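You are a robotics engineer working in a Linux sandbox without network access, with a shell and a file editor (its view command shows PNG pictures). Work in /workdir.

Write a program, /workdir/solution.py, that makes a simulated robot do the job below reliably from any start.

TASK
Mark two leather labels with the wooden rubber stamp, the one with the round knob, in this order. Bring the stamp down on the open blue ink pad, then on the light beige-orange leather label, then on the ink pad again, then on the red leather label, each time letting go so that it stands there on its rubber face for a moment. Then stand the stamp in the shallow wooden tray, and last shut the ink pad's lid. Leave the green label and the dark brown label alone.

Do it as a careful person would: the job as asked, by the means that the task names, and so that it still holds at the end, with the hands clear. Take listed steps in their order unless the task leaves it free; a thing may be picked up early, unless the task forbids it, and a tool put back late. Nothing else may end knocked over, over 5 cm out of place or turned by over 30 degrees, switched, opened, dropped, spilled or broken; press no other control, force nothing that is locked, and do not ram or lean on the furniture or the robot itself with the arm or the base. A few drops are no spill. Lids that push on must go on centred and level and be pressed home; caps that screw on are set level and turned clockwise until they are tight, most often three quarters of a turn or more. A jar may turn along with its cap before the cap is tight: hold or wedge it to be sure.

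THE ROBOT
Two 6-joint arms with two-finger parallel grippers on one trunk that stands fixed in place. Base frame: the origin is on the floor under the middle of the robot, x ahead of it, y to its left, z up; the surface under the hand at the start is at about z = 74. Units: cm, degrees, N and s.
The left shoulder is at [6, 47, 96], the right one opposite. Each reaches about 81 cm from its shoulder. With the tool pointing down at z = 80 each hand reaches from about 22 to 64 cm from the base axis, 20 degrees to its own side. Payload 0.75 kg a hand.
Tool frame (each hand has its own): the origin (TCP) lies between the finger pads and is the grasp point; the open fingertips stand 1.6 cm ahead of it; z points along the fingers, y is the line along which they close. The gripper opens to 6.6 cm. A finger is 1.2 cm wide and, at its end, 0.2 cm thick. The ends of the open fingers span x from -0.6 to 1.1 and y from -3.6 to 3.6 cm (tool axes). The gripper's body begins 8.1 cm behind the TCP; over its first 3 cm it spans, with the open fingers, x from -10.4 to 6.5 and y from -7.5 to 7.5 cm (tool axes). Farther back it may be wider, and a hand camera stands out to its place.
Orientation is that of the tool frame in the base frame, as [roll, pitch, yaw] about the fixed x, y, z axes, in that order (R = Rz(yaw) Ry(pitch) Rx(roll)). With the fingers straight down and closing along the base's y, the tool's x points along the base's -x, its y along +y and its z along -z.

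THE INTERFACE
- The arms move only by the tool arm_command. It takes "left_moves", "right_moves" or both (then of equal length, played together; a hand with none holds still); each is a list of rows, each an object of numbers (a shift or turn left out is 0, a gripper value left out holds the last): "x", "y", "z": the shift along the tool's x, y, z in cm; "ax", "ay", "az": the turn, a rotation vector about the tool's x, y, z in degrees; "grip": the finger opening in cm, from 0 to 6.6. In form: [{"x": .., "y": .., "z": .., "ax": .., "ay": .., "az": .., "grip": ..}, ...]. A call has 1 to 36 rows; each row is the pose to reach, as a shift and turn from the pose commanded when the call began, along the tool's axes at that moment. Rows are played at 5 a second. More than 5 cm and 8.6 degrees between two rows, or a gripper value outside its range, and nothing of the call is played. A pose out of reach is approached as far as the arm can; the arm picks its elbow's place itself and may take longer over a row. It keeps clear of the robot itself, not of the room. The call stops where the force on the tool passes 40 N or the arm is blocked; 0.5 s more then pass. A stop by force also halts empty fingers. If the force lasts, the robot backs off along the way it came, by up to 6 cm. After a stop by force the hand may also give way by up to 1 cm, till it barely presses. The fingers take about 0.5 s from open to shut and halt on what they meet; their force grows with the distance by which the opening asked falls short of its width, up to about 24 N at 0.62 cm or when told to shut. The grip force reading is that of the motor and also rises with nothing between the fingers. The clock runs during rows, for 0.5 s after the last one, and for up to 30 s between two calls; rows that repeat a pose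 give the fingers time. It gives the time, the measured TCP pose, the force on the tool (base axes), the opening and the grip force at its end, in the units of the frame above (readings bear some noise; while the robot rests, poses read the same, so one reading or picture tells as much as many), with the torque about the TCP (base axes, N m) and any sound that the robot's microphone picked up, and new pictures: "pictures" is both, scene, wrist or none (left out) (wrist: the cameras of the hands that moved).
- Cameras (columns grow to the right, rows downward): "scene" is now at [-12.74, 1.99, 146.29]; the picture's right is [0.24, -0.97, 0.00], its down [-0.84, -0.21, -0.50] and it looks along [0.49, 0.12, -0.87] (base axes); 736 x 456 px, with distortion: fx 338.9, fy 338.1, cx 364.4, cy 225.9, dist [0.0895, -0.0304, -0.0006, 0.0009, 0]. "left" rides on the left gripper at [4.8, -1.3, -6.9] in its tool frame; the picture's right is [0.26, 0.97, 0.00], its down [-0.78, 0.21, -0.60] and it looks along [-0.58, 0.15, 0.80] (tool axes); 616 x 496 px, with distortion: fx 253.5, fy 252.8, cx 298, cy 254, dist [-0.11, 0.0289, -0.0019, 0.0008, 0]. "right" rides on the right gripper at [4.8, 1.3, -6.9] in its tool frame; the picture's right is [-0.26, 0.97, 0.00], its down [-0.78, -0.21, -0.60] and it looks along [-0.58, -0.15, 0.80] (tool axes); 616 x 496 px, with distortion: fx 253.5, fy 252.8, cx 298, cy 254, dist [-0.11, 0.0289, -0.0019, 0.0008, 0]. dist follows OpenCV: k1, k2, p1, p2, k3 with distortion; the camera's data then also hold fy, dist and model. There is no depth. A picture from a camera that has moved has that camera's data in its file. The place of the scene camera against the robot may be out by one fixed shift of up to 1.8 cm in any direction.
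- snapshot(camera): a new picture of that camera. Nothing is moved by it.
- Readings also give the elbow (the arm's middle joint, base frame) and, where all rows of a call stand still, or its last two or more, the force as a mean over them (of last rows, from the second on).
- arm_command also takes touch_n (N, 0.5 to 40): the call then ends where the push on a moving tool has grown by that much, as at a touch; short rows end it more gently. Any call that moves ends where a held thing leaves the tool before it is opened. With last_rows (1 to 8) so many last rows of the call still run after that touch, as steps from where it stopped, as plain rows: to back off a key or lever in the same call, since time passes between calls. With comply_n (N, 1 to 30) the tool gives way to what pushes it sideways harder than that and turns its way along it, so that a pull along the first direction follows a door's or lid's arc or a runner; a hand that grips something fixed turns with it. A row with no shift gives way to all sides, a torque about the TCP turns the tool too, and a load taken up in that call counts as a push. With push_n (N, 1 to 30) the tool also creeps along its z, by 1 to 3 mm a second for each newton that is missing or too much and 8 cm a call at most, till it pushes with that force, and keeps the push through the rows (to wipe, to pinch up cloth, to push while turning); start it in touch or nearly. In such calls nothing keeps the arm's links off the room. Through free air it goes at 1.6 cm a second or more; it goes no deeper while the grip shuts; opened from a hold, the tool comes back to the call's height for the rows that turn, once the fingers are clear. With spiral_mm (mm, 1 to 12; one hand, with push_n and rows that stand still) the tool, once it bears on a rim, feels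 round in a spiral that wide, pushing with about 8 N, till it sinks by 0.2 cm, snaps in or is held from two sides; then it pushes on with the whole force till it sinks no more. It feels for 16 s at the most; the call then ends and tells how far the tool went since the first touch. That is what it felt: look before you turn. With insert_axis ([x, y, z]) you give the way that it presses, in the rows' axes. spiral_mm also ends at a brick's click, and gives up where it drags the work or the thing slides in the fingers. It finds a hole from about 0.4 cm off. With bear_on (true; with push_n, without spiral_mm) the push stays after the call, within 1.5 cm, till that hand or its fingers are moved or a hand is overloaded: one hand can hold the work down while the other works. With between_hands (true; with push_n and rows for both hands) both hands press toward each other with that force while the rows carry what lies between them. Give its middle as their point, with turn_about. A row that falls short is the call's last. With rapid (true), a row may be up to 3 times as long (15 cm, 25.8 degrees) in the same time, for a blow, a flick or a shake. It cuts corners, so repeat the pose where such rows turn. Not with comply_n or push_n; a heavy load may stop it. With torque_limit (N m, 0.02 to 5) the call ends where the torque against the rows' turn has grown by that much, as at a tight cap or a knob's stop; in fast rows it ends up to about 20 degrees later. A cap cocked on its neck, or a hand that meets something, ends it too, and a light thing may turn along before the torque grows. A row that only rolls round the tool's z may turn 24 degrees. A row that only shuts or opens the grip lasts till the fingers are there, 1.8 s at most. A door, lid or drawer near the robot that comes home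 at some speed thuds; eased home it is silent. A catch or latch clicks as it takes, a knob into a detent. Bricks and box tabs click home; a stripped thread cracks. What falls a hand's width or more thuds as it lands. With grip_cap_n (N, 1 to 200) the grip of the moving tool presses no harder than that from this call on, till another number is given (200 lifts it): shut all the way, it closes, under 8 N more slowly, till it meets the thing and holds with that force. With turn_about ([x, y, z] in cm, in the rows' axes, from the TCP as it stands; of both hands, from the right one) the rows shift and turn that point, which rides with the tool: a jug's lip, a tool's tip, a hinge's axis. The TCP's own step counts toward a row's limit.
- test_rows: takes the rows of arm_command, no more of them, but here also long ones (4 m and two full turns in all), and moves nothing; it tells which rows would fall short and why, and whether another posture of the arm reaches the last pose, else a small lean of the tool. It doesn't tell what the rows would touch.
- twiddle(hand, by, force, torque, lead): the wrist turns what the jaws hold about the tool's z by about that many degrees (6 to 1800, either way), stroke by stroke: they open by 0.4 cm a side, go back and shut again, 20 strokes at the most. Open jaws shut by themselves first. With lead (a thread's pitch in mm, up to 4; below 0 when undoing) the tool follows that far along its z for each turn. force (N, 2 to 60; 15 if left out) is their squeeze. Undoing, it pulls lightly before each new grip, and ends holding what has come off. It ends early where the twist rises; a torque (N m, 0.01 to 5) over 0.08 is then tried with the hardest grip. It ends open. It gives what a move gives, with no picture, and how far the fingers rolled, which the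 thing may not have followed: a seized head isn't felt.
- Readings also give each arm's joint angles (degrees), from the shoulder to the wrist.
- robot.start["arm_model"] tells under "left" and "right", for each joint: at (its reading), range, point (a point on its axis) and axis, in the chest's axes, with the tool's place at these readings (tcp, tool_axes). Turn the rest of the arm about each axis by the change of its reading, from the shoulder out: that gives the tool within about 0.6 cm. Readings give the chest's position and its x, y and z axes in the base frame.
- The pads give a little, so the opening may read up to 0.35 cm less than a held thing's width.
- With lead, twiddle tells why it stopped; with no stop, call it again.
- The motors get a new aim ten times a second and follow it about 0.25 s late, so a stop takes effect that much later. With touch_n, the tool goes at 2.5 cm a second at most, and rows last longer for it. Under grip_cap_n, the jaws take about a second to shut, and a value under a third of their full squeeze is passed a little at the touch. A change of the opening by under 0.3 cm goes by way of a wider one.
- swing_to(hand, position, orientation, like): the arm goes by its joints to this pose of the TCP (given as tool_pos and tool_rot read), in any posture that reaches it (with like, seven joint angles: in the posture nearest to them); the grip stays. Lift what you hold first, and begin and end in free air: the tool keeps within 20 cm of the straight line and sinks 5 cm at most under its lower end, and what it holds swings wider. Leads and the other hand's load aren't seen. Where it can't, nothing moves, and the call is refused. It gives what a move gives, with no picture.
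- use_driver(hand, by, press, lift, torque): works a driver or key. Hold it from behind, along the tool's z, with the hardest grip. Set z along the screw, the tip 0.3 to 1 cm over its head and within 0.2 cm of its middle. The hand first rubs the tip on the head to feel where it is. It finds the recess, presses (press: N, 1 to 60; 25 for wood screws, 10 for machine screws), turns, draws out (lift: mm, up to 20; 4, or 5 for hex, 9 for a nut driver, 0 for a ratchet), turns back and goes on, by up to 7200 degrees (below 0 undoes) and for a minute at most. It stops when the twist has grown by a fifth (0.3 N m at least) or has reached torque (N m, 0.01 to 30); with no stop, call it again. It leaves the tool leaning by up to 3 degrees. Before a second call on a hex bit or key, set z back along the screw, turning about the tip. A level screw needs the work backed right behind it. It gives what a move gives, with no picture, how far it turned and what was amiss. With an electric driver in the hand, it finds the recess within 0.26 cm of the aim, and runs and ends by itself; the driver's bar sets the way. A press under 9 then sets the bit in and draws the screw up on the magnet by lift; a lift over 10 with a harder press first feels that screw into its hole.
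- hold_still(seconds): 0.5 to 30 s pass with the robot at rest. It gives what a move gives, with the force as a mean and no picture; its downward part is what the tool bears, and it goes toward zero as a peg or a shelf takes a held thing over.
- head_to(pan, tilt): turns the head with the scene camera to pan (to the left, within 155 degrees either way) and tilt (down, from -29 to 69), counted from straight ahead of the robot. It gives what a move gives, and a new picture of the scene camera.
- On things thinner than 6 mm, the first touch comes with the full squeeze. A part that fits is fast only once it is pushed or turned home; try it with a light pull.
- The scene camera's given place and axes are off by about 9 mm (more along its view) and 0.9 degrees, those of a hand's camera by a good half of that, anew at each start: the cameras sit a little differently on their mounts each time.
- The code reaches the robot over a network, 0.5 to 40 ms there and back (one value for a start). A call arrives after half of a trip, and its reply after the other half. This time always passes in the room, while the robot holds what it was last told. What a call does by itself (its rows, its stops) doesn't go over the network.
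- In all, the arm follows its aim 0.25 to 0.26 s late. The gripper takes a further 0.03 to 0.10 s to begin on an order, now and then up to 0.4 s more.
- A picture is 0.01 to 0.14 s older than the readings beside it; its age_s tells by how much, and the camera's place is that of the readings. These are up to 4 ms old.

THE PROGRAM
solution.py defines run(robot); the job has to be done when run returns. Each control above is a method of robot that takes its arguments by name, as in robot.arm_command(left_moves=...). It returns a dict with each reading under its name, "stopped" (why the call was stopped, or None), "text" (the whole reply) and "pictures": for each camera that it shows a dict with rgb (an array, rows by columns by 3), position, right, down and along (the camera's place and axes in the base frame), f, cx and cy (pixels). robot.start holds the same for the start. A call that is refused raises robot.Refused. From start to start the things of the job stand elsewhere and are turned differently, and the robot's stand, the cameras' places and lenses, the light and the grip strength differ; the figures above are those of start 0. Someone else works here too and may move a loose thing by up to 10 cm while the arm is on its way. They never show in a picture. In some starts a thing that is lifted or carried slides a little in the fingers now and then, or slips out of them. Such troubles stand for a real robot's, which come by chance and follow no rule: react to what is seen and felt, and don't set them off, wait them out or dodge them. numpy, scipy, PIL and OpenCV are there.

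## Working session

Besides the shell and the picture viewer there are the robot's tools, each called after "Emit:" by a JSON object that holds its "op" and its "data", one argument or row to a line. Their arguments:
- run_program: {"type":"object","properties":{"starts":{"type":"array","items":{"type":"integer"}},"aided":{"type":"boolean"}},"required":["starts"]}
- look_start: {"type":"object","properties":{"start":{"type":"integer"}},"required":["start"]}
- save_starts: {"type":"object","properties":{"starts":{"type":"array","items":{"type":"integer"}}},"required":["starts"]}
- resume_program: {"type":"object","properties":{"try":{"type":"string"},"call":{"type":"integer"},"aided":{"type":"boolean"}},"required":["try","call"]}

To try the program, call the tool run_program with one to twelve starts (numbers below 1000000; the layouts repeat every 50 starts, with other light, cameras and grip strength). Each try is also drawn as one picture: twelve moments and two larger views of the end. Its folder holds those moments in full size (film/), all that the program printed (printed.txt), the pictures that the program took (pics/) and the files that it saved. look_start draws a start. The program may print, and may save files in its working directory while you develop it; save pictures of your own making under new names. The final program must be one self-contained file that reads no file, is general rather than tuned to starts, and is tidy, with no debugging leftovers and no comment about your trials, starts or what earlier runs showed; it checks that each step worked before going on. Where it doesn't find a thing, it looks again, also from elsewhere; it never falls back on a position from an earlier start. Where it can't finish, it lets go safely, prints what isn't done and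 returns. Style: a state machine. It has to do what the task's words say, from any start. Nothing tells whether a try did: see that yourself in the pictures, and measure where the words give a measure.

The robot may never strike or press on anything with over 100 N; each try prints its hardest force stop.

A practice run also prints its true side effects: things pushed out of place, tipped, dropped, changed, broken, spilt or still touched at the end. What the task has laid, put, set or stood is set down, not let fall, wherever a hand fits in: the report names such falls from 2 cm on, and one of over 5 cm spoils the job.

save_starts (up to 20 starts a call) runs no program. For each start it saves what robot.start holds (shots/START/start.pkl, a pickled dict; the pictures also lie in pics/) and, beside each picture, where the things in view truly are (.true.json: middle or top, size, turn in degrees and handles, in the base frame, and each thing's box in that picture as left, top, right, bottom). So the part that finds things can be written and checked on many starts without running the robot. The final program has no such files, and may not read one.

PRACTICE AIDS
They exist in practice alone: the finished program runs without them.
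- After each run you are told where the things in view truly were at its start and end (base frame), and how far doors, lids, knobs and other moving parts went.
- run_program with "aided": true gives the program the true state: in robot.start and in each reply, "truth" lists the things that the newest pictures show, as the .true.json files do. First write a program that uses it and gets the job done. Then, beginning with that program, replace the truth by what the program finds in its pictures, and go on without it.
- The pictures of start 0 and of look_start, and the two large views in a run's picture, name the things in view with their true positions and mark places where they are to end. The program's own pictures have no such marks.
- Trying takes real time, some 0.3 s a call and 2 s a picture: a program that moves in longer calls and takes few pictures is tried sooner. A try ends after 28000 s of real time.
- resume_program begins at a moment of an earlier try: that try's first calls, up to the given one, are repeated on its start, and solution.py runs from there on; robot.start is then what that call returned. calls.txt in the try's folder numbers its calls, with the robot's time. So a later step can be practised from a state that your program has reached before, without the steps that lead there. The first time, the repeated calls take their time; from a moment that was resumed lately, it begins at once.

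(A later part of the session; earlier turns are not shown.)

Emit:
{"op": "run_program", "data": {
  "starts": [71023,71024,71025,71026,71027,71028,71029,71030,71031,71032,71033,71034]
}}

```text
start 71023: the program ran to its end; ended at 227 s after 193 calls; force stops 0; side effects: none; picture: runs/025_start71023/film.png
truly, at the start (base frame, cm): rubber stamp middle [33.1, -17.0, 77.9], turned -143.0 degrees; ink pad middle [37.3, 0.4, 74.6], turned -10.0 degrees; leather label middle [43.8, 15.1, 74.2], turned -176.0 degrees; leather label middle [44.9, -26.8, 74.2], turned -75.0 degrees; label tray top [30.6, 13.0, 74.5], turned -13.0 degrees; ink pad lid middle [38.3, 6.0, 78.7], turned to 115.0 degrees (shut 0.0, open 115.0); label tray middle [30.6, 13.0, 74.7], turned -13.0 degrees; row counter clear key middle [51.5, 15.3, 76.0], slid to -0.0 (shut 0.0, open 0.2); leather label middle [26.9, -2.0, 74.2], turned -90.0 degrees; row counter plus key middle [51.5, 18.3, 76.0], slid to -0.0 (shut 0.0, open 0.2); leather label middle [42.9, 28.0, 74.2], turned -90.0 degrees; row counter middle [53.4, 17.0, 74.9], turned -90.0 degrees; care card middle [52.4, -10.0, 74.0], turned -103.0 degrees; mobile phone middle [55.4, 4.5, 74.4], turned -73.0 degrees; granny square middle [60.0, -28.0, 74.3], its own corners [[52.1, -25.0, 74.3], [57.0, -35.9, 74.3], [67.9, -31.1, 74.3], [63.0, -20.1, 74.3]], 100% lying open; bead bowl middle [58.0, -44.0, 76.6], turned -90.0 degrees
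truly, at the end (base frame, cm): rubber stamp middle [30.6, 12.1, 78.4], turned 172.0 degrees; ink pad middle [37.3, 0.4, 74.6], turned -10.0 degrees; leather label middle [43.8, 15.1, 74.2], turned -176.0 degrees; leather label middle [44.9, -26.8, 74.2], turned -75.0 degrees; label tray top [30.6, 13.0, 74.5], turned -13.0 degrees; ink pad lid middle [37.3, 0.2, 75.5], turned to -0.0 degrees (shut 0.0, open 115.0); stitch chart middle [38.5, 58.2, 74.0], its own corners [[30.5, 65.5, 74.0], [30.6, 50.9, 74.0], [46.4, 51.0, 74.0], [46.3, 65.6, 74.0]], 100% lying open; leather label middle [42.9, 28.0, 74.2], turned -90.0 degrees; crochet hook middle [39.5, 67.7, 75.4], turned -8.0 degrees; yarn ball middle [39.5, 72.0, 78.8], turned -90.0 degrees; pale yarn ball middle [59.0, 37.8, 78.0], turned -90.0 degrees; bead bowl middle [58.0, -44.0, 76.6], turned -90.0 degrees; mottled yarn ball middle [61.4, 46.6, 78.3], turned -90.0 degrees; stoneware plate middle [39.7, 72.1, 75.3], turned -90.0 degrees; yarn scale tare button middle [53.8, -66.4, 75.9], slid to -0.0 (shut 0.0, open 0.2); row counter plus key middle [51.5, 18.3, 76.0], slid to -0.0 (shut 0.0, open 0.2)
truly, parts that move: ink pad lid turns from 0 (shut) to 115 (open) degrees: 115 at the start, -0 to 115 on the way, -0 at the end; row counter clear key slides from 0 (shut) to 2 (open) mm: -0 at the start, -0 to -0 on the way, -0 at the end; row counter plus key slides from 0 (shut) to 2 (open) mm: -0 at the start, -0 to -0 on the way, -0 at the end; yarn scale tare button slides from 0 (shut) to 2 (open) mm: -0 at the start, -0 to -0 on the way, -0 at the end
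The stamp stood on the pad.
The stamp stood on the beige label.
The stamp stood on the pad.
The stamp stood on the red label.
SET_DOWN: the stamp stopped above its seat
The stamp stood in the tray.
The ink pad's lid is shut.
The job is done.
looks 51 calls 193 real 318

start 71024: the program ran to its end; ended at 225 s after 184 calls; force stops 0; side effects: none; picture: runs/025_start71024/film.png
truly, at the start (base frame, cm): rubber stamp middle [37.7, -8.8, 77.9], turned 177.0 degrees; ink pad middle [39.1, 5.6, 74.6], turned -90.0 degrees; leather label middle [45.4, 22.6, 74.2], turned 174.0 degrees; leather label middle [34.2, -25.0, 74.2], turned -45.0 degrees; label tray top [29.6, 18.9, 74.5], turned -170.0 degrees; ink pad lid middle [44.8, 5.6, 78.7], turned to 115.0 degrees (shut 0.0, open 115.0); label tray middle [29.6, 18.9, 74.7], turned -170.0 degrees; leather label middle [43.8, 28.0, 74.2], turned -90.0 degrees; row counter plus key middle [52.4, 18.3, 76.0], slid to -0.0 (shut 0.0, open 0.2); row counter clear key middle [52.4, 15.3, 76.0], slid to -0.0 (shut 0.0, open 0.2); leather label middle [27.8, -2.0, 74.2], turned -90.0 degrees; row counter middle [54.3, 17.0, 74.9], turned -90.0 degrees; care card middle [53.3, -10.0, 74.0], turned -103.0 degrees; mobile phone middle [56.3, 4.5, 74.4], turned -73.0 degrees; pale yarn ball middle [59.0, 37.8, 78.0], turned -90.0 degrees; crochet hook middle [71.3, 17.0, 82.4], turned 136.0 degrees
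truly, at the end (base frame, cm): rubber stamp middle [29.8, 19.2, 78.4], turned -10.0 degrees; ink pad middle [39.1, 5.6, 74.6], turned -89.0 degrees; leather label middle [45.4, 22.6, 74.2], turned 175.0 degrees; leather label middle [34.2, -25.0, 74.2], turned -45.0 degrees; label tray top [29.6, 18.9, 74.5], turned -170.0 degrees; ink pad lid middle [38.9, 5.6, 75.5], turned to -0.0 degrees (shut 0.0, open 115.0); stitch chart middle [38.5, 58.2, 74.0], its own corners [[30.5, 65.5, 74.0], [30.6, 50.9, 74.0], [46.4, 51.0, 74.0], [46.3, 65.6, 74.0]], 100% lying open; leather label middle [43.8, 28.0, 74.2], turned -90.0 degrees; crochet hook middle [39.5, 67.7, 75.4], turned -8.0 degrees; bead bowl middle [58.0, -44.0, 76.6], turned -90.0 degrees; pale yarn ball middle [59.0, 37.8, 78.0], turned -90.0 degrees; yarn ball middle [39.5, 72.0, 78.8], turned -90.0 degrees; mottled yarn ball middle [61.4, 46.6, 78.3], turned -90.0 degrees; label tray middle [29.6, 18.9, 74.7], turned -170.0 degrees; stoneware plate middle [39.7, 72.1, 75.3], turned -90.0 degrees; yarn scale tare button middle [53.8, -66.4, 75.9], slid to -0.0 (shut 0.0, open 0.2)
truly, parts that move: ink pad lid turns from 0 (shut) to 115 (open) degrees: 115 at the start, -0 to 115 on the way, -0 at the end; row counter plus key slides from 0 (shut) to 2 (open) mm: -0 at the start, -0 to -0 on the way, -0 at the end; row counter clear key slides from 0 (shut) to 2 (open) mm: -0 at the start, -0 to -0 on the way, -0 at the end; yarn scale tare button slides from 0 (shut) to 2 (open) mm: -0 at the start, -0 to -0 on the way, -0 at the end
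The stamp stood on the pad.
The stamp stood on the beige label.
The stamp stood on the pad.
The stamp stood on the red label.
The stamp stood in the tray.
The ink pad's lid is shut.
The job is done.
looks 51 calls 184 real 319

start 71025: the program ran to its end; ended at 213 s after 164 calls; force stops 0; side effects: none; picture: runs/025_start71025/film.png
truly, at the start (base frame, cm): rubber stamp middle [34.7, -8.2, 77.9], turned 141.0 degrees; ink pad middle [39.2, 6.1, 74.6], turned -1.0 degrees; leather label middle [48.6, 28.5, 74.2], turned 27.0 degrees; leather label middle [38.1, -15.4, 74.2], turned -139.0 degrees; label tray top [35.9, 29.1, 74.5], turned 123.0 degrees; ink pad lid middle [39.3, 11.8, 78.7], turned to 115.0 degrees (shut 0.0, open 115.0); leather label middle [30.4, 8.0, 74.2], turned -90.0 degrees; label tray middle [35.9, 29.1, 74.7], turned 123.0 degrees; care card middle [55.9, 0.0, 74.0], turned -103.0 degrees; row counter clear key middle [55.0, 25.3, 76.0], slid to -0.0 (shut 0.0, open 0.2); row counter plus key middle [55.0, 28.3, 76.0], slid to -0.0 (shut 0.0, open 0.2); leather label middle [46.4, 38.0, 74.2], turned -90.0 degrees; row counter middle [56.9, 27.0, 74.9], turned -90.0 degrees; mobile phone middle [58.9, 14.5, 74.4], turned -73.0 degrees; granny square middle [65.0, -18.0, 74.3], its own corners [[57.1, -15.0, 74.3], [62.0, -25.9, 74.3], [72.9, -21.0, 74.3], [68.0, -10.1, 74.3]], 100% lying open
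truly, at the end (base frame, cm): rubber stamp middle [36.1, 29.1, 78.4], turned -98.0 degrees; ink pad middle [39.2, 6.1, 74.6], turned -1.0 degrees; leather label middle [48.7, 28.7, 74.2], turned 27.0 degrees; leather label middle [38.3, -15.3, 74.2], turned -139.0 degrees; label tray top [35.9, 29.1, 74.5], turned 123.0 degrees; ink pad lid middle [39.2, 5.9, 75.5], turned to -0.0 degrees (shut 0.0, open 115.0); leather label middle [46.4, 38.0, 74.2], turned -90.0 degrees; label tray middle [35.9, 29.1, 74.7], turned 123.0 degrees; stitch chart middle [43.4, 68.2, 74.0], its own corners [[35.5, 75.5, 74.0], [35.6, 60.9, 74.0], [51.4, 61.0, 74.0], [51.3, 75.6, 74.0]], 100% lying open; row counter plus key middle [55.0, 28.3, 76.0], slid to -0.0 (shut 0.0, open 0.2); yarn scale tare button middle [58.8, -56.4, 75.9], slid to -0.0 (shut 0.0, open 0.2); pale yarn ball middle [64.0, 47.8, 78.0], turned -90.0 degrees; row counter clear key middle [55.0, 25.3, 76.0], slid to -0.0 (shut 0.0, open 0.2); row counter middle [56.9, 27.0, 74.9], turned -90.0 degrees; bead bowl middle [63.0, -34.0, 76.6], turned -90.0 degrees; mottled yarn ball middle [66.3, 56.6, 78.3], turned -90.0 degrees
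truly, parts that move: ink pad lid turns from 0 (shut) to 115 (open) degrees: 115 at the start, -0 to 115 on the way, -0 at the end; row counter clear key slides from 0 (shut) to 2 (open) mm: -0 at the start, -0 to -0 on the way, -0 at the end; row counter plus key slides from 0 (shut) to 2 (open) mm: -0 at the start, -0 to -0 on the way, -0 at the end; yarn scale tare button slides from 0 (shut) to 2 (open) mm: -0 at the start, -0 to -0 on the way, -0 at the end
The stamp stood on the pad.
The stamp stood on the beige label.
The stamp stood on the pad.
The stamp stood on the red label.
The stamp stood in the tray.
The ink pad's lid is shut.
The job is done.
looks 45 calls 164 real 300

start 71026: the program ran to its end; ended at 220 s after 167 calls; force stops 0; side effects: none; picture: runs/025_start71026/film.png
truly, at the start (base frame, cm): rubber stamp middle [30.5, -4.5, 77.9], turned 174.0 degrees; ink pad middle [40.0, 0.7, 74.6], turned 72.0 degrees; leather label middle [41.5, 25.1, 74.2], turned 158.0 degrees; leather label middle [39.0, -22.4, 74.2], turned 136.0 degrees; label tray top [29.6, 21.9, 74.5], turned -30.0 degrees; ink pad lid middle [34.6, 2.4, 78.7], turned to 115.0 degrees (shut 0.0, open 115.0); row counter plus key middle [51.3, 23.3, 76.0], slid to -0.0 (shut 0.0, open 0.2); leather label middle [42.7, 33.0, 74.2], turned -90.0 degrees; row counter clear key middle [51.3, 20.3, 76.0], slid to -0.0 (shut 0.0, open 0.2); row counter middle [53.2, 22.0, 74.9], turned -90.0 degrees; label tray middle [29.6, 21.9, 74.7], turned -30.0 degrees; mobile phone middle [55.2, 9.5, 74.4], turned -73.0 degrees; pale yarn ball middle [59.0, 42.8, 78.0], turned -90.0 degrees; leather label middle [26.7, 3.0, 74.2], turned -90.0 degrees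; crochet hook middle [70.2, 22.0, 82.4], turned 136.0 degrees; crochet hook middle [70.7, 25.5, 82.5], turned 9.0 degrees
truly, at the end (base frame, cm): rubber stamp middle [29.2, 21.2, 78.4], turned -10.0 degrees; ink pad middle [40.0, 0.7, 74.6], turned 72.0 degrees; leather label middle [41.5, 25.1, 74.2], turned 158.0 degrees; leather label middle [39.0, -22.4, 74.2], turned 136.0 degrees; label tray top [29.6, 21.9, 74.5], turned -30.0 degrees; ink pad lid middle [40.3, 0.6, 75.5], turned to -0.0 degrees (shut 0.0, open 115.0); leather label middle [42.7, 33.0, 74.2], turned -90.0 degrees; stitch chart middle [38.5, 63.2, 74.0], its own corners [[30.5, 70.5, 74.0], [30.6, 55.9, 74.0], [46.4, 56.0, 74.0], [46.3, 70.6, 74.0]], 100% lying open; pale yarn ball middle [59.0, 42.8, 78.0], turned -90.0 degrees; label tray middle [29.6, 21.9, 74.7], turned -30.0 degrees; bead bowl middle [58.0, -39.0, 76.6], turned -90.0 degrees; yarn scale tare button middle [53.8, -61.4, 75.9], slid to -0.0 (shut 0.0, open 0.2); mottled yarn ball middle [61.4, 51.6, 78.3], turned -90.0 degrees; crochet hook middle [39.5, 72.7, 75.4], turned -8.0 degrees; row counter plus key middle [51.3, 23.3, 76.0], slid to -0.0 (shut 0.0, open 0.2); yarn ball middle [39.5, 77.0, 78.8], turned -90.0 degrees
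truly, parts that move: ink pad lid turns from 0 (shut) to 115 (open) degrees: 115 at the start, -0 to 115 on the way, -0 at the end; row counter plus key slides from 0 (shut) to 2 (open) mm: -0 at the start, -0 to -0 on the way, -0 at the end; row counter clear key slides from 0 (shut) to 2 (open) mm: -0 at the start, -0 to -0 on the way, -0 at the end; yarn scale tare button slides from 0 (shut) to 2 (open) mm: -0 at the start, -0 to -0 on the way, -0 at the end
The stamp stood on the pad.
The stamp stood on the beige label.
The stamp stood on the pad.
The stamp stood on the red label.
The stamp stood in the tray.
The ink pad's lid is shut.
The job is done.
looks 46 calls 167 real 311

start 71027: the program ran to its end; ended at 264 s after 220 calls; force stops 0; side effects: none; picture: runs/025_start71027/film.png
truly, at the start (base frame, cm): rubber stamp middle [31.6, -18.9, 77.9], turned 164.0 degrees; ink pad middle [45.7, 2.2, 74.6], turned 84.0 degrees; leather label middle [48.7, 22.5, 74.2], turned 137.0 degrees; leather label middle [62.1, -13.7, 74.2], turned 175.0 degrees; label tray top [35.0, 24.4, 74.5], turned -55.0 degrees; ink pad lid middle [40.0, 2.8, 78.7], turned to 115.0 degrees (shut 0.0, open 115.0); leather label middle [31.0, 3.1, 74.2], turned -90.0 degrees; label tray middle [35.0, 24.4, 74.7], turned -55.0 degrees; care card middle [56.5, -4.9, 74.0], turned -103.0 degrees; row counter clear key middle [55.6, 20.4, 76.0], slid to -0.0 (shut 0.0, open 0.2); row counter plus key middle [55.6, 23.4, 76.0], slid to -0.0 (shut 0.0, open 0.2); leather label middle [47.0, 33.1, 74.2], turned -90.0 degrees; granny square middle [60.0, -28.0, 74.3], its own corners [[52.1, -25.0, 74.3], [57.0, -35.9, 74.3], [67.9, -31.0, 74.3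], [63.0, -20.1, 74.3]], 100% lying open; row counter middle [57.5, 22.1, 74.9], turned -90.0 degrees; mobile phone middle [59.5, 9.6, 74.4], turned -73.0 degrees
truly, at the end (base frame, cm): rubber stamp middle [36.1, 24.9, 78.4], turned 146.0 degrees; ink pad middle [45.7, 2.2, 74.6], turned 84.0 degrees; leather label middle [48.8, 22.5, 74.2], turned 137.0 degrees; leather label middle [62.1, -13.7, 74.2], turned 175.0 degrees; label tray top [35.1, 24.3, 74.5], turned -55.0 degrees; ink pad lid middle [45.9, 2.2, 75.5], turned to -0.0 degrees (shut 0.0, open 115.0); stitch chart middle [38.4, 58.2, 74.0], its own corners [[30.5, 65.5, 74.0], [30.6, 50.9, 74.0], [46.4, 51.0, 74.0], [46.3, 65.6, 74.0]], 100% lying open; leather label middle [47.0, 33.1, 74.2], turned -90.0 degrees; crochet hook middle [39.5, 67.7, 75.4], turned -8.0 degrees; label tray middle [35.1, 24.3, 74.7], turned -55.0 degrees; yarn ball middle [39.5, 72.0, 78.8], turned -90.0 degrees; bead bowl middle [58.0, -44.0, 76.6], turned -90.0 degrees; pale yarn ball middle [59.0, 37.8, 78.0], turned -90.0 degrees; mottled yarn ball middle [61.3, 46.6, 78.3], turned -90.0 degrees; stoneware plate middle [39.7, 72.1, 75.3], turned -90.0 degrees; yarn scale tare button middle [53.8, -66.4, 75.9], slid to -0.0 (shut 0.0, open 0.2)
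truly, parts that move: ink pad lid turns from 0 (shut) to 115 (open) degrees: 115 at the start, -0 to 115 on the way, -0 at the end; row counter clear key slides from 0 (shut) to 2 (open) mm: -0 at the start, -0 to -0 on the way, -0 at the end; row counter plus key slides from 0 (shut) to 2 (open) mm: -0 at the start, -0 to -0 on the way, -0 at the end; yarn scale tare button slides from 0 (shut) to 2 (open) mm: -0 at the start, -0 to -0 on the way, -0 at the end; winder zero key slides from 0 (shut) to 2 (open) mm: -0 at the start, -0 to -0 on the way, -0 at the end; press ram slides from 0 (shut) to 50 (open) mm: -0 at the start, -0 to -0 on the way, -0 at the end; winder crank turns from 0 (shut) to 360 (open) degrees: -0 at the start, -0 to -0 on the way, -0 at the end
SET_DOWN: the stamp stopped above its seat
The stamp stood on the pad.
The stamp stood on the beige label.
The stamp stood on the pad.
The stamp stood on the red label.
The stamp stood in the tray.
The ink pad's lid is shut.
The job is done.
looks 57 calls 220 real 382

start 71028: the program ran to its end; ended at 234 s after 188 calls; force stops 0; side effects: none; picture: runs/025_start71028/film.png
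truly, at the start (base frame, cm): rubber stamp middle [36.1, -17.7, 77.9], turned 6.0 degrees; ink pad middle [39.6, 3.0, 74.6], turned 80.0 degrees; leather label middle [46.3, 21.0, 74.2], turned 107.0 degrees; leather label middle [46.7, -16.7, 74.2], turned -27.0 degrees; label tray top [33.7, 21.0, 74.5], turned -60.0 degrees; ink pad lid middle [34.0, 4.0, 78.7], turned to 115.0 degrees (shut 0.0, open 115.0); care card middle [53.3, -5.0, 74.0], turned -103.0 degrees; label tray middle [33.7, 21.0, 74.7], turned -60.0 degrees; leather label middle [27.8, 3.0, 74.2], turned -90.0 degrees; granny square middle [60.0, -23.0, 74.3], its own corners [[52.1, -20.0, 74.3], [57.0, -30.9, 74.3], [67.9, -26.0, 74.3], [63.0, -15.1, 74.3]], 100% lying open; row counter clear key middle [52.4, 20.3, 76.0], slid to -0.0 (shut 0.0, open 0.2); row counter plus key middle [52.4, 23.3, 76.0], slid to -0.0 (shut 0.0, open 0.2); leather label middle [43.8, 33.0, 74.2], turned -90.0 degrees; row counter middle [54.3, 22.0, 74.9], turned -90.0 degrees; mobile phone middle [56.3, 9.5, 74.4], turned -73.0 degrees; bead bowl middle [58.0, -39.0, 76.6], turned -90.0 degrees
truly, at the end (base frame, cm): rubber stamp middle [34.5, 21.5, 78.4], turned 131.0 degrees; ink pad middle [39.6, 3.0, 74.6], turned 80.0 degrees; leather label middle [46.3, 21.0, 74.2], turned 107.0 degrees; leather label middle [46.7, -16.7, 74.2], turned -27.0 degrees; label tray top [33.7, 21.0, 74.5], turned -60.0 degrees; ink pad lid middle [39.9, 3.0, 75.5], turned to -0.0 degrees (shut 0.0, open 115.0); leather label middle [43.8, 33.0, 74.2], turned -90.0 degrees; stitch chart middle [38.4, 63.2, 74.0], its own corners [[30.5, 70.5, 74.0], [30.6, 55.9, 74.0], [46.4, 56.0, 74.0], [46.3, 70.6, 74.0]],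 100% lying open; pale yarn ball middle [59.0, 42.8, 78.0], turned -90.0 degrees; bead bowl middle [58.0, -39.0, 76.6], turned -90.0 degrees; label tray middle [33.7, 21.0, 74.7], turned -60.0 degrees; yarn scale tare button middle [53.8, -61.4, 75.9], slid to -0.0 (shut 0.0, open 0.2); mottled yarn ball middle [61.3, 51.6, 78.3], turned -90.0 degrees; crochet hook middle [39.5, 72.7, 75.4], turned -8.0 degrees; yarn ball middle [39.5, 77.0, 78.8], turned -90.0 degrees; row counter plus key middle [52.4, 23.3, 76.0], slid to -0.0 (shut 0.0, open 0.2)
truly, parts that move: ink pad lid turns from 0 (shut) to 115 (open) degrees: 115 at the start, -0 to 115 on the way, -0 at the end; row counter clear key slides from 0 (shut) to 2 (open) mm: -0 at the start, -0 to -0 on the way, -0 at the end; row counter plus key slides from 0 (shut) to 2 (open) mm: -0 at the start, -0 to -0 on the way, -0 at the end; yarn scale tare button slides from 0 (shut) to 2 (open) mm: -0 at the start, -0 to -0 on the way, -0 at the end
The stamp stood on the pad.
The stamp stood on the beige label.
The stamp stood on the pad.
The stamp stood on the red label.
The stamp stood in the tray.
The ink pad's lid is shut.
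The job is done.
looks 50 calls 188 real 324

start 71029: the program ran to its end; ended at 215 s after 172 calls; force stops 0; side effects: none; picture: runs/025_start71029/film.png
truly, at the start (base frame, cm): rubber stamp middle [27.0, -20.3, 77.9], turned 128.0 degrees; ink pad middle [39.2, -1.5, 74.6], turned -10.0 degrees; leather label middle [41.7, 23.1, 74.2], turned 35.0 degrees; leather label middle [40.4, -23.6, 74.2], turned 101.0 degrees; label tray top [34.7, 12.9, 74.5], turned -8.0 degrees; ink pad lid middle [40.2, 4.1, 78.7], turned to 115.0 degrees (shut 0.0, open 115.0); care card middle [51.9, -10.0, 74.0], turned -103.0 degrees; label tray middle [34.7, 12.9, 74.7], turned -8.0 degrees; leather label middle [26.4, -2.0, 74.2], turned -90.0 degrees; granny square middle [60.0, -28.0, 74.3], its own corners [[52.1, -25.0, 74.3], [57.0, -35.9, 74.3], [67.9, -31.1, 74.3], [63.0, -20.1, 74.3]], 100% lying open; row counter clear key middle [51.0, 15.3, 76.0], slid to -0.0 (shut 0.0, open 0.2); row counter plus key middle [51.0, 18.3, 76.0], slid to -0.0 (shut 0.0, open 0.2); leather label middle [42.4, 28.0, 74.2], turned -90.0 degrees; row counter middle [52.9, 17.0, 74.9], turned -90.0 degrees; mobile phone middle [54.9, 4.5, 74.4], turned -73.0 degrees; bead bowl middle [58.0, -44.0, 76.6], turned -90.0 degrees
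truly, at the end (base frame, cm): rubber stamp middle [35.0, 13.3, 78.4], turned -178.0 degrees; ink pad middle [39.2, -1.5, 74.6], turned -10.0 degrees; leather label middle [41.7, 23.1, 74.2], turned 35.0 degrees; leather label middle [40.4, -23.6, 74.2], turned 101.0 degrees; label tray top [34.7, 12.9, 74.5], turned -8.0 degrees; ink pad lid middle [39.2, -1.7, 75.5], turned to -0.0 degrees (shut 0.0, open 115.0); stitch chart middle [38.5, 58.2, 74.0], its own corners [[30.5, 65.5, 74.0], [30.6, 50.9, 74.0], [46.4, 51.0, 74.0], [46.3, 65.6, 74.0]], 100% lying open; leather label middle [42.4, 28.0, 74.2], turned -90.0 degrees; crochet hook middle [39.5, 67.7, 75.4], turned -8.0 degrees; yarn ball middle [39.5, 72.0, 78.8], turned -90.0 degrees; bead bowl middle [58.0, -44.0, 76.6], turned -90.0 degrees; pale yarn ball middle [59.0, 37.8, 78.0], turned -90.0 degrees; mottled yarn ball middle [61.4, 46.6, 78.3], turned -90.0 degrees; stoneware plate middle [39.7, 72.1, 75.3], turned -90.0 degrees; yarn scale tare button middle [53.8, -66.4, 75.9], slid to -0.0 (shut 0.0, open 0.2); row counter plus key middle [51.0, 18.3, 76.0], slid to -0.0 (shut 0.0, open 0.2)
truly, parts that move: ink pad lid turns from 0 (shut) to 115 (open) degrees: 115 at the start, -0 to 115 on the way, -0 at the end; row counter clear key slides from 0 (shut) to 2 (open) mm: -0 at the start, -0 to -0 on the way, -0 at the end; row counter plus key slides from 0 (shut) to 2 (open) mm: -0 at the start, -0 to -0 on the way, -0 at the end; yarn scale tare button slides from 0 (shut) to 2 (open) mm: -0 at the start, -0 to -0 on the way, -0 at the end
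The stamp stood on the pad.
The stamp stood on the beige label.
The stamp stood on the pad.
The stamp stood on the red label.
The stamp stood in the tray.
The ink pad's lid is shut.
The job is done.
looks 47 calls 172 real 305

start 71030: the program ran to its end; ended at 198 s after 165 calls; force stops 0; side effects: none; picture: runs/025_start71030/film.png
truly, at the start (base frame, cm): rubber stamp middle [27.0, 5.8, 77.9], turned 90.0 degrees; ink pad middle [39.5, 11.7, 74.6], turned 162.0 degrees; leather label middle [36.1, 21.1, 74.2], turned -56.0 degrees; leather label middle [47.3, -7.0, 74.2], turned -120.0 degrees; label tray top [32.3, 31.1, 74.5], turned 3.0 degrees; ink pad lid middle [37.8, 6.3, 78.7], turned to 115.0 degrees (shut 0.0, open 115.0); leather label middle [31.0, 12.5, 74.2], turned -90.0 degrees; label tray middle [32.3, 31.1, 74.7], turned 3.0 degrees; leather label middle [47.0, 42.5, 74.2], turned -90.0 degrees; row counter clear key middle [55.6, 29.8, 76.0], slid to -0.0 (shut 0.0, open 0.2); row counter plus key middle [55.6, 32.8, 76.0], slid to -0.0 (shut 0.0, open 0.2); row counter middle [57.5, 31.5, 74.9], turned -90.0 degrees; care card middle [56.5, 4.5, 74.0], turned -103.0 degrees; pale yarn ball middle [59.0, 47.8, 78.0], turned -90.0 degrees; mobile phone middle [59.5, 19.0, 74.4], turned -73.0 degrees; granny square middle [60.0, -18.0, 74.3], its own corners [[52.1, -15.0, 74.3], [57.0, -25.9, 74.3], [67.9, -21.0, 74.3], [63.0, -10.1, 74.3]], 100% lying open
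truly, at the end (base frame, cm): rubber stamp middle [32.4, 31.2, 78.4], turned -125.0 degrees; ink pad middle [39.5, 11.7, 74.6], turned 163.0 degrees; leather label middle [36.1, 21.1, 74.2], turned -56.0 degrees; leather label middle [47.3, -7.0, 74.2], turned -120.0 degrees; label tray top [32.3, 31.1, 74.5], turned 3.0 degrees; ink pad lid middle [39.6, 11.9, 75.5], turned to -0.0 degrees (shut 0.0, open 115.0); label tray middle [32.3, 31.1, 74.7], turned 3.0 degrees; leather label middle [47.0, 42.5, 74.2], turned -90.0 degrees; yarn scale tare button middle [53.8, -56.4, 75.9], slid to -0.0 (shut 0.0, open 0.2); pale yarn ball middle [59.0, 47.8, 78.0], turned -90.0 degrees; stitch chart middle [38.4, 68.2, 74.0], its own corners [[30.5, 75.5, 74.0], [30.6, 60.9, 74.0], [46.4, 61.0, 74.0], [46.3, 75.6, 74.0]], 100% lying open; row counter plus key middle [55.6, 32.8, 76.0], slid to -0.0 (shut 0.0, open 0.2); bead bowl middle [58.0, -34.0, 76.6], turned -90.0 degrees; row counter clear key middle [55.6, 29.8, 76.0], slid to -0.0 (shut 0.0, open 0.2); mottled yarn ball middle [61.3, 56.6, 78.3], turned -90.0 degrees; row counter middle [57.5, 31.5, 74.9], turned -90.0 degrees
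truly, parts that move: ink pad lid turns from 0 (shut) to 115 (open) degrees: 115 at the start, -0 to 115 on the way, -0 at the end; row counter clear key slides from 0 (shut) to 2 (open) mm: -0 at the start, -0 to -0 on the way, -0 at the end; row counter plus key slides from 0 (shut) to 2 (open) mm: -0 at the start, -0 to -0 on the way, -0 at the end; yarn scale tare button slides from 0 (shut) to 2 (open) mm: -0 at the start, -0 to -0 on the way, -0 at the end
The stamp stood on the pad.
The stamp stood on the beige label.
The stamp stood on the pad.
The stamp stood on the red label.
The stamp stood in the tray.
The ink pad's lid is shut.
The job is done.
looks 46 calls 165 real 290

start 71031: the program ran to its end; ended at 209 s after 170 calls; force stops 0; side effects: none; picture: runs/025_start71031/film.png
truly, at the start (base frame, cm): rubber stamp middle [33.2, -20.4, 77.9], turned -82.0 degrees; ink pad middle [36.9, -4.4, 74.6], turned -65.0 degrees; leather label middle [38.5, 15.3, 74.2], turned 93.0 degrees; leather label middle [28.3, -7.1, 74.2], turned -162.0 degrees; label tray top [29.0, 26.8, 74.5], turned 160.0 degrees; ink pad lid middle [42.1, -2.0, 78.7], turned to 115.0 degrees (shut 0.0, open 115.0); row counter clear key middle [48.5, 20.3, 76.0], slid to -0.0 (shut 0.0, open 0.2); row counter plus key middle [48.5, 23.3, 76.0], slid to -0.0 (shut 0.0, open 0.2); row counter middle [50.4, 22.0, 74.9], turned -90.0 degrees; label tray middle [29.0, 26.8, 74.7], turned 160.0 degrees; leather label middle [39.9, 33.0, 74.2], turned -90.0 degrees; mobile phone middle [52.4, 9.5, 74.4], turned -73.0 degrees; leather label middle [23.9, 3.0, 74.2], turned -90.0 degrees; crochet hook middle [67.4, 22.0, 82.4], turned 136.0 degrees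; care card middle [49.4, -5.0, 74.0], turned -103.0 degrees; crochet hook middle [67.9, 25.5, 82.5], turned 9.0 degrees
truly, at the end (base frame, cm): rubber stamp middle [29.0, 26.8, 78.4], turned -4.0 degrees; ink pad middle [36.9, -4.4, 74.6], turned -65.0 degrees; leather label middle [38.5, 15.3, 74.2], turned 93.0 degrees; leather label middle [28.3, -7.1, 74.2], turned -162.0 degrees; label tray top [29.0, 26.8, 74.5], turned 160.0 degrees; ink pad lid middle [36.7, -4.5, 75.5], turned to -0.0 degrees (shut 0.0, open 115.0); leather label middle [39.9, 33.0, 74.2], turned -90.0 degrees; stitch chart middle [38.4, 63.2, 74.0], its own corners [[30.5, 70.5, 74.0], [30.6, 55.9, 74.0], [46.4, 56.0, 74.0], [46.3, 70.6, 74.0]], 100% lying open; label tray middle [29.0, 26.8, 74.7], turned 160.0 degrees; pale yarn ball middle [59.0, 42.8, 78.0], turned -90.0 degrees; bead bowl middle [58.0, -39.0, 76.6], turned -90.0 degrees; yarn scale tare button middle [53.8, -61.4, 75.9], slid to -0.0 (shut 0.0, open 0.2); row counter plus key middle [48.5, 23.3, 76.0], slid to -0.0 (shut 0.0, open 0.2); mottled yarn ball middle [61.3, 51.6, 78.3], turned -90.0 degrees; crochet hook middle [39.5, 72.7, 75.4], turned -8.0 degrees; row counter clear key middle [48.5, 20.3, 76.0], slid to -0.0 (shut 0.0, open 0.2)
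truly, parts that move: ink pad lid turns from 0 (shut) to 115 (open) degrees: 115 at the start, -0 to 115 on the way, -0 at the end; row counter clear key slides from 0 (shut) to 2 (open) mm: -0 at the start, -0 to -0 on the way, -0 at the end; row counter plus key slides from 0 (shut) to 2 (open) mm: -0 at the start, -0 to -0 on the way, -0 at the end; yarn scale tare button slides from 0 (shut) to 2 (open) mm: -0 at the start, -0 to -0 on the way, -0 at the end
The stamp stood on the pad.
The stamp stood on the beige label.
The stamp stood on the pad.
The stamp stood on the red label.
The stamp stood in the tray.
The ink pad's lid is shut.
The job is done.
looks 46 calls 170 real 293

start 71032: the program ran to its end; ended at 238 s after 190 calls; force stops 0; side effects: none; picture: runs/025_start71032/film.png
truly, at the start (base frame, cm): rubber stamp middle [31.3, -16.6, 77.9], turned -138.0 degrees; ink pad middle [45.7, 3.0, 74.6], turned -166.0 degrees; leather label middle [50.8, 12.1, 74.2], turned -97.0 degrees; leather label middle [44.4, -20.0, 74.2], turned -43.0 degrees; label tray top [40.9, 21.2, 74.5], turned 100.0 degrees; ink pad lid middle [47.1, -2.5, 78.7], turned to 115.0 degrees (shut 0.0, open 115.0); leather label middle [36.0, 2.1, 74.2], turned -90.0 degrees; label tray middle [40.9, 21.2, 74.7], turned 100.0 degrees; care card middle [61.5, -5.9, 74.0], turned -103.0 degrees; leather label middle [52.0, 32.1, 74.2], turned -90.0 degrees; row counter clear key middle [60.6, 19.4, 76.0], slid to -0.0 (shut 0.0, open 0.2); row counter plus key middle [60.6, 22.4, 76.0], slid to -0.0 (shut 0.0, open 0.2); row counter middle [62.5, 21.1, 74.9], turned -90.0 degrees; granny square middle [65.0, -28.0, 74.3], its own corners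 [[57.1, -25.0, 74.3], [62.0, -35.9, 74.3], [72.9, -31.1, 74.3], [68.0, -20.1, 74.3]], 100% lying open; mobile phone middle [64.5, 8.6, 74.4], turned -73.0 degrees
truly, at the end (base frame, cm): rubber stamp middle [42.0, 21.3, 78.4], turned 120.0 degrees; ink pad middle [45.7, 3.0, 74.6], turned -166.0 degrees; leather label middle [50.8, 12.1, 74.2], turned -97.0 degrees; leather label middle [44.4, -20.0, 74.2], turned -42.0 degrees; label tray top [40.9, 21.2, 74.5], turned 100.0 degrees; ink pad lid middle [45.7, 3.2, 75.5], turned to -0.0 degrees (shut 0.0, open 115.0); stitch chart middle [43.5, 58.2, 74.0], its own corners [[35.5, 65.5, 74.0], [35.6, 50.9, 74.0], [51.4, 51.0, 74.0], [51.3, 65.6, 74.0]], 100% lying open; leather label middle [52.0, 32.1, 74.2], turned -90.0 degrees; crochet hook middle [44.5, 67.7, 75.4], turned -8.0 degrees; yarn ball middle [44.5, 71.9, 78.8], turned -90.0 degrees; label tray middle [40.9, 21.2, 74.7], turned 100.0 degrees; stoneware plate middle [44.7, 72.1, 75.3], turned -90.0 degrees; bead bowl middle [63.0, -44.0, 76.6], turned -90.0 degrees; pale yarn ball middle [64.0, 37.8, 78.0], turned -90.0 degrees; mottled yarn ball middle [66.4, 46.6, 78.3], turned -90.0 degrees; yarn scale tare button middle [58.8, -66.4, 75.9], slid to -0.0 (shut 0.0, open 0.2)
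truly, parts that move: ink pad lid turns from 0 (shut) to 115 (open) degrees: 115 at the start, -0 to 115 on the way, -0 at the end; row counter clear key slides from 0 (shut) to 2 (open) mm: -0 at the start, -0 to -0 on the way, -0 at the end; row counter plus key slides from 0 (shut) to 2 (open) mm: -0 at the start, -0 to -0 on the way, -0 at the end; yarn scale tare button slides from 0 (shut) to 2 (open) mm: -0 at the start, -0 to -0 on the way, -0 at the end
The stamp stood on the pad.
The stamp stood on the beige label.
The stamp stood on the pad.
The stamp stood on the red label.
The stamp stood in the tray.
The ink pad's lid is shut.
The job is done.
looks 50 calls 190 real 334

start 71033: the program ran to its end; ended at 238 s after 189 calls; force stops 0; side effects: none; picture: runs/025_start71033/film.png
truly, at the start (base frame, cm): rubber stamp middle [35.3, -8.1, 77.9], turned 46.0 degrees; ink pad middle [38.8, 3.8, 74.6], turned 92.0 degrees; leather label middle [46.5, 34.5, 74.2], turned -109.0 degrees; leather label middle [46.0, -18.0, 74.2], turned -166.0 degrees; label tray top [32.9, 26.3, 74.5], turned 144.0 degrees; ink pad lid middle [33.1, 3.6, 78.7], turned to 115.0 degrees (shut 0.0, open 115.0); label tray middle [32.9, 26.3, 74.7], turned 144.0 degrees; row counter clear key middle [49.1, 25.3, 76.0], slid to -0.0 (shut 0.0, open 0.2); row counter plus key middle [49.1, 28.3, 76.0], slid to -0.0 (shut 0.0, open 0.2); row counter middle [51.0, 27.0, 74.9], turned -90.0 degrees; leather label middle [40.5, 38.0, 74.2], turned -90.0 degrees; leather label middle [24.5, 8.0, 74.2], turned -90.0 degrees; mobile phone middle [53.0, 14.5, 74.4], turned -73.0 degrees; care card middle [50.0, 0.0, 74.0], turned -103.0 degrees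; crochet hook middle [68.0, 27.0, 82.4], turned 136.0 degrees; crochet hook middle [68.5, 30.5, 82.5], turned 9.0 degrees
truly, at the end (base frame, cm): rubber stamp middle [33.1, 26.2, 78.4], turned 145.0 degrees; ink pad middle [38.8, 3.8, 74.6], turned 92.0 degrees; leather label middle [46.5, 34.5, 74.2], turned -109.0 degrees; leather label middle [46.0, -18.0, 74.2], turned -166.0 degrees; label tray top [33.0, 26.3, 74.5], turned 144.0 degrees; ink pad lid middle [39.0, 3.8, 75.5], turned to -0.0 degrees (shut 0.0, open 115.0); leather label middle [40.5, 38.0, 74.2], turned -90.0 degrees; label tray middle [33.0, 26.3, 74.7], turned 144.0 degrees; yarn scale tare button middle [53.8, -56.4, 75.9], slid to -0.0 (shut 0.0, open 0.2); row counter plus key middle [49.1, 28.3, 76.0], slid to -0.0 (shut 0.0, open 0.2); pale yarn ball middle [59.0, 47.8, 78.0], turned -90.0 degrees; stitch chart middle [38.4, 68.2, 74.0], its own corners [[30.5, 75.5, 74.0], [30.6, 60.9, 74.0], [46.4, 61.0, 74.0], [46.3, 75.6, 74.0]], 100% lying open; row counter clear key middle [49.1, 25.3, 76.0], slid to -0.0 (shut 0.0, open 0.2); row counter middle [51.0, 27.0, 74.9], turned -90.0 degrees; bead bowl middle [58.0, -34.0, 76.6], turned -90.0 degrees; mottled yarn ball middle [61.3, 56.6, 78.3], turned -90.0 degrees
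truly, parts that move: ink pad lid turns from 0 (shut) to 115 (open) degrees: 115 at the start, -0 to 115 on the way, -0 at the end; row counter clear key slides from 0 (shut) to 2 (open) mm: -0 at the start, -0 to -0 on the way, -0 at the end; row counter plus key slides from 0 (shut) to 2 (open) mm: -0 at the start, -0 to -0 on the way, -0 at the end; yarn scale tare button slides from 0 (shut) to 2 (open) mm: -0 at the start, -0 to -0 on the way, -0 at the end
The stamp stood on the pad.
The stamp stood on the beige label.
The stamp stood on the pad.
The stamp stood on the red label.
The stamp stood in the tray.
The ink pad's lid is shut.
The job is done.
looks 51 calls 189 real 336

start 71034: the program ran to its end; ended at 247 s after 189 calls; force stops 0; side effects: none; picture: runs/025_start71034/film.png
truly, at the start (base frame, cm): rubber stamp middle [34.3, -5.0, 77.9], turned -112.0 degrees; ink pad middle [39.4, 8.8, 74.6], turned -43.0 degrees; leather label middle [46.4, 18.6, 74.2], turned 18.0 degrees; leather label middle [59.4, -12.2, 74.2], turned -15.0 degrees; label tray top [29.8, 28.0, 74.5], turned -63.0 degrees; ink pad lid middle [43.3, 13.0, 78.7], turned to 115.0 degrees (shut 0.0, open 115.0); leather label middle [47.0, 35.8, 74.2], turned -90.0 degrees; label tray middle [29.8, 28.0, 74.7], turned -63.0 degrees; row counter plus key middle [55.6, 26.1, 76.0], slid to -0.0 (shut 0.0, open 0.2); row counter clear key middle [55.6, 23.1, 76.0], slid to -0.0 (shut 0.0, open 0.2); pale yarn ball middle [59.0, 42.8, 78.0], turned -90.0 degrees; row counter middle [57.5, 24.8, 74.9], turned -90.0 degrees; leather label middle [31.0, 5.8, 74.2], turned -90.0 degrees; mottled yarn ball middle [61.4, 51.6, 78.3], turned -90.0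 degrees; pale yarn ball middle [68.4, 40.0, 78.0], turned -90.0 degrees; care card middle [56.5, -2.2, 74.0], turned -103.0 degrees
truly, at the end (base frame, cm): rubber stamp middle [29.1, 27.5, 78.4], turned 103.0 degrees; ink pad middle [39.4, 8.8, 74.6], turned -43.0 degrees; leather label middle [46.4, 18.6, 74.2], turned 18.0 degrees; leather label middle [59.4, -12.2, 74.2], turned -15.0 degrees; label tray top [29.8, 28.0, 74.5], turned -63.0 degrees; ink pad lid middle [39.3, 8.6, 75.5], turned to -0.0 degrees (shut 0.0, open 115.0); leather label middle [47.0, 35.8, 74.2], turned -90.0 degrees; label tray middle [29.8, 28.0, 74.7], turned -63.0 degrees; stitch chart middle [38.5, 63.2, 74.0], its own corners [[30.5, 70.5, 74.0], [30.6, 55.9, 74.0], [46.4, 56.0, 74.0], [46.3, 70.6, 74.0]], 100% lying open; pale yarn ball middle [59.0, 42.8, 78.0], turned -90.0 degrees; bead bowl middle [58.0, -39.0, 76.6], turned -90.0 degrees; yarn scale tare button middle [53.8, -61.4, 75.9], slid to -0.0 (shut 0.0, open 0.2); mottled yarn ball middle [61.4, 51.6, 78.3], turned -90.0 degrees; crochet hook middle [39.5, 72.7, 75.4], turned -8.0 degrees; yarn ball middle [39.5, 77.0, 78.8], turned -90.0 degrees; row counter plus key middle [55.6, 26.1, 76.0], slid to -0.0 (shut 0.0, open 0.2)
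truly, parts that move: ink pad lid turns from 0 (shut) to 115 (open) degrees: 115 at the start, -0 to 115 on the way, -0 at the end; row counter plus key slides from 0 (shut) to 2 (open) mm: -0 at the start, -0 to -0 on the way, -0 at the end; row counter clear key slides from 0 (shut) to 2 (open) mm: -0 at the start, -0 to -0 on the way, -0 at the end; yarn scale tare button slides from 0 (shut) to 2 (open) mm: -0 at the start, -0 to -0 on the way, -0 at the end; press ram slides from 0 (shut) to 50 (open) mm: -0 at the start, -0 to -0 on the way, -0 at the end
The stamp stood on the pad.
The stamp stood on the beige label.
The stamp stood on the pad.
The stamp stood on the red label.
The stamp stood in the tray.
The ink pad's lid is shut.
The job is done.
looks 50 calls 189 real 349
```

```bash
cd /workdir; python sm.py 25; for s in 71023 71027; do grep -B18 -A3 "SETBACK" runs/025_start$s/trace.txt | cut -c1-190; echo; done
```

```text
71023 | p 0.1 y1, b 0.5 y-0, p 0.4 y-0, r 0.2 y-0, t 0.8 y5  
71024 | p 0.2 y0, b 0.2 y1, p 0.1 y0, r 0.1 y-0, t 0.6 y-22   39:bei jump 3.0 42:bei jump 2.2
71025 | p 0.3 y0, b 0.1 y-0, p 0.3 y-1, r 0.1 y0, t 0.4 y-41  
71026 | p 0.1 y-5, b 0.2 y1, p 0.1 y0, r 0.3 y-0, t 0.8 y21  
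71027 | p 0.9 y-0, b 0.2 y-0, p 0.6 y0, r 0.1 y0, t 1.2 y21 | HO 
71028 | p 0.1 y0, b 0.1 y-0, p 0.3 y0, r 0.2 y0, t 1.0 y11 | HO 
71029 | p 0.3 y0, b 0.1 y0, p 0.3 y0, r 0.3 y0, t 0.4 y11  
71030 | p 0.1 y-0, b 0.2 y0, p 0.1 y0, r 0.2 y0, t 0.2 y53  
71031 | p 0.2 y-2, b 0.1 y-0, p 0.1 y0, r 0.0 y-0, t 0.2 y13  
71032 | p 0.6 y1, b 0.2 y0, p 0.3 y1, r 0.3 y0, t 1.1 y20 | HO   173 left hand out of reach, approached as far as the arm can: row 
71033 | p 0.1 y-1, b 0.3 y0, p 0.4 y1, r 0.0 y-0, t 0.2 y1 | HO   152 right hand out of reach, approached as far as the arm can: row
71034 | p 0.1 y-0, b 0.1 y0, p 0.3 y-0, r 0.3 y0, t 0.9 y-14 | HO 
    move c134 right n1 to [ 44.9 -26.7  80.2] miss [ 0.03  0.02 -0.14] 0.4 dq [-0.2  0.3 -0.2  0.9  0.1 -1.1] F [12.1, 7.6, -8.2]
  look 36 c135 right re4/96 st10/100 re4/100 err [-0.4  0.3 -0.2  0.2  1.6 -2.8] knob [ 0.1  -0.02 -0.2 ] lean 0.3 z 74.28
    move c138 right n4 to [ 44.8 -26.7  83.9] miss [-0.1  -0.09  0.07] 0.4 dq [ 0.1 -0.4  0.5 -0.6 -0.4  0.9] F [-2.2, -1.7, -9.9]
  look 37 c139 right re6/100 ro3/74 st8/98 re6/100 ro3/63 err [-0.4  0.3 -0.1  0.2  1.6 -2.8] knob [ 0.24 -0.   -0.21] lean 0.8 z 77.88
CARRY step 4 c139 t153.7 right q [ 28.  29. 104.  -2.  27.   4.] w 2.67
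    move c141 right n25 to [27.3 10.1 84.2] miss [ 0.14 -0.24 -0.26] 1.1 dq [ 0.1  0.3 -0.2 -1.2  0.6  0.7] F [2.1, 5.4, 6.0]
  look 38 c142 right pa4/87 tr5/87 br4/83 be10/100 ro5/71 pa4/86 tr5/85 st8/100 br4/85 ro5/72 err [-0.3  0.3  0.  -0.   1.9 -2.5] knob [ 0.26  0.13 -0.2 ] lean 1.6 z 78.05
SET_DOWN step 4 c142 t160.4 right q [ 69.  58.  50.   3.  54. -10.] w 2.67
    move c143 right n4 to [30.3 13.4 83.2] miss [ 0.03  0.08 -0.26] 1.1 dq [ 0.3  0.9 -1.5 -1.2  0.9  0.5] F [-13.0, -31.2, -0.5]
    move c144 right n2 to [30.5 13.4 81.7] miss [0.21 0.1  0.05] 0.8 dq [ 0.   0.4 -0.8 -0.7  0.2 -0.1] F [3.0, 8.4, 6.1]
    move c145 right n1 to [30.3 13.3 81.3] miss [ 0.03 -0.01 -0.37] 0.5 dq [-0.1  0.4 -0.1  0.1 -0.2  0.3] F [10.7, 25.5, -1.8]
    move c146 right n1 to [30.3 13.  81.1] miss [ 0.03 -0.32 -0.6 ] 1.2 dq [ 0.1  0.4  0.3 -0.8  0.2 -0.1] F [4.7, 9.5, -5.0]
  look 39 c147 right tr5/97 br4/93 be10/100 ro6/67 tr5/97 st8/100 br4/95 ro6/67 err [-0.3  0.3 -0.  -0.1  1.9 -2.4] knob [ 0.26  0.14 -0.17] lean 1.3 z 75.01
    move c148 right n1 to [30.2 13.2 80.9] miss [-0.04 -0.07 -0.39] 0.3 dq [ 0.1  0.3  0.  -0.2 -0.1  0.2] F [9.0, 21.1, -5.0]
    move c149 right n1 to [30.3 13.4 81.3] miss [0.01 0.12 0.06] 0.2 dq [-0.   0.2 -0.5  0.2  0.2 -0. ] F [-4.3, -7.8, -7.7]
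    move c150 right n2 to [30.3 13.3 80.5] miss [ 0.03 -0.04 -0.26] 0.5 dq [-0.1 -0.1  0.7  0.2 -0.8 -0.6] F [5.3, 14.9, 3.4]
    move c151 right n1 to [30.5 13.5 81. ] miss [0.24 0.26 0.59] 1.0 dq [-0.  -0.1 -0.7 -0.3  0.  -0.3] F [-3.3, -8.4, 2.8]
  look 40 c153 right tr4/98 br4/94 be10/100 ro8/68 tr4/98 st8/99 br4/90 ro8/67 err [-0.3  0.3 -0.1 -0.1  2.  -2.4] knob [ 0.27  0.1  -0.19] lean 1.7 z 74.95
  SETBACK the stamp stopped above its seat
RECOVER step 4 c153 t169.5 right q [ 67.  71.  30.   4.  57. -12.] w 2.67
    move c155 right n2 to [30.7 13.8 82.4] miss [ 0.15  0.11 -0.08] 0.5 dq [-0.   0.1  0.1 -0.2 -0.6 -0.1] F [0.9, 2.2, -7.6]
  look 41 c156 right tr4/96 be10/100 ro10/65 tr4/96 st8/98 ro10/66 err [-0.2  0.4 -0.1 -0.1  2.  -2.4] knob [ 0.29  0.13 -0.22] lean 2.5 z 76.39

    move c16 right n1 to [ 31.3 -18.3  79.8] miss [ 0.01 -0.09 -0.07] 0.4 dq [-0.2  0.1  0.1  0.4  0.  -0.2] F [11.5, 10.2, -7.3]
  look 6 c17 right pa7/88 tr3/85 gr5/94 br3/0 ro4/56 pa7/88 tr3/85 st10/91 gr5/94 br3/0 ro4/56 err [-1.1 -0.  -0.3  3.6  1.   0. ] knob [-0.1  -0.03 -0.04] lean 0.4 z 73.79
    move c20 right n4 to [ 31.3 -18.4  83.2] miss [-0.04 -0.11 -0.11] 0.4 dq [-0.2  0.1  0.1  0.2  0.1 -0.7] F [-2.8, -1.8, -9.7]
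  look 7 c21 right pa7/93 ro8/80 st8/95 ro8/80 err [-1.1 -0.1 -0.3  3.6  1.   0.1] knob [-0.13 -0.17 -0.07] lean 0.3 z 77.23
CARRY step 0 c21 t29.2 right q [  38.   30.  104.   28.   48. -104.] w 2.68
    move c22 right n18 to [45.7 -3.5 84.9] miss [-0.03 -0.34 -0.36] 0.8 dq [-0.1  0.1  0.3 -0.4  0.2  0.1] F [-14.3, -17.9, 0.2]
  look 8 c23 right pa9/95 re10/100 br8/93 be7/98 st7/94 err [-1.2 -0.1 -0.3  3.5  1.5  0. ] knob [-0.05 -0.04 -0.06] lean 1.2 z 78.86
SET_DOWN step 0 c23 t33.7 right q [48. 53. 59. -3. 50.  7.] w 2.68
    move c24 right n4 to [46.   2.6 84.2] miss [ 0.15 -0.16 -0.13] 0.5 dq [-0.1  0.   0.2 -0.2 -0.2  0.4] F [-17.3, -25.5, -0.1]
    move c25 right n2 to [45.9  2.9 82.4] miss [-0.01  0.1  -0.1 ] 0.5 dq [ 0.   0.6 -1.   0.1  0.8  0.4] F [5.1, 6.8, 4.6]
  look 9 c26 right pa4/98 re7/100 br6/79 be8/100 pa4/98 st8/88 br6/79 err [-1.3 -0.5  0.3  3.6  1.3 -0.2] knob [ 0.06 -0.05 -0.18] lean 0.8 z 76.56
    move c27 right n1 to [45.9  2.6 81.7] miss [ 0.02 -0.01 -0.32] 0.3 dq [ 0.   0.5 -0.4 -0.2  0.2 -0.1] F [16.1, 22.4, -2.3]
    move c28 right n1 to [45.8  2.7 81.7] miss [-0.06  0.07 -0.33] 0.3 dq [ 0.   0.5 -0.4  0.3  0.2 -0.2] F [16.0, 23.5, -3.7]
    move c29 right n1 to [45.7  2.5 81.5] miss [-0.1  -0.1  -0.58] 0.5 dq [-0.   0.4  0.3  0.2 -0.3 -0.2] F [19.9, 28.0, -5.4]
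    move c30 right n1 to [46.2  3.  82.2] miss [0.34 0.33 0.65] 1.1 dq [-0.1 -0.1 -0.8 -0.  -0.2 -0. ] F [-15.2, -23.6, 0.2]
    move c31 right n2 to [45.9  2.5 81.2] miss [ 0.03 -0.09  0.02] 0.3 dq [-0.  -0.3  0.7 -0.2 -0.6  0. ] F [7.0, 9.5, 5.0]
    move c32 right n1 to [46.1  2.8 81.8] miss [0.29 0.3  0.92] 0.8 dq [-0.  -0.3 -1.1  0.   0.6 -0. ] F [-16.7, -24.2, 1.9]
  look 10 c34 right pa4/96 re5/100 br7/85 be8/99 pa4/96 st8/88 re5/100 br7/85 err [-1.3 -0.5  0.4  3.6  1.3 -0.2] knob [ 0.01 -0.04 -0.13] lean 0.6 z 75.86
  SETBACK the stamp stopped above its seat
RECOVER step 0 c34 t42.6 right q [52. 66. 40. -4. 53. 11.] w 2.68
    move c36 right n2 to [46.3  2.9 83.7] miss [0.15 0.09 0.26] 0.3 dq [ 0.   0.1 -0.6 -0.3  0.3  0.2] F [-2.3, -4.4, -9.4]
  look 11 c37 right pa4/98 re6/100 br10/92 be10/100 pa4/100 st8/94 err [-1.3 -0.5  0.4  3.6  1.3 -0.2] knob [-0.02  0.   -0.07] lean 1.1 z 77.64
```

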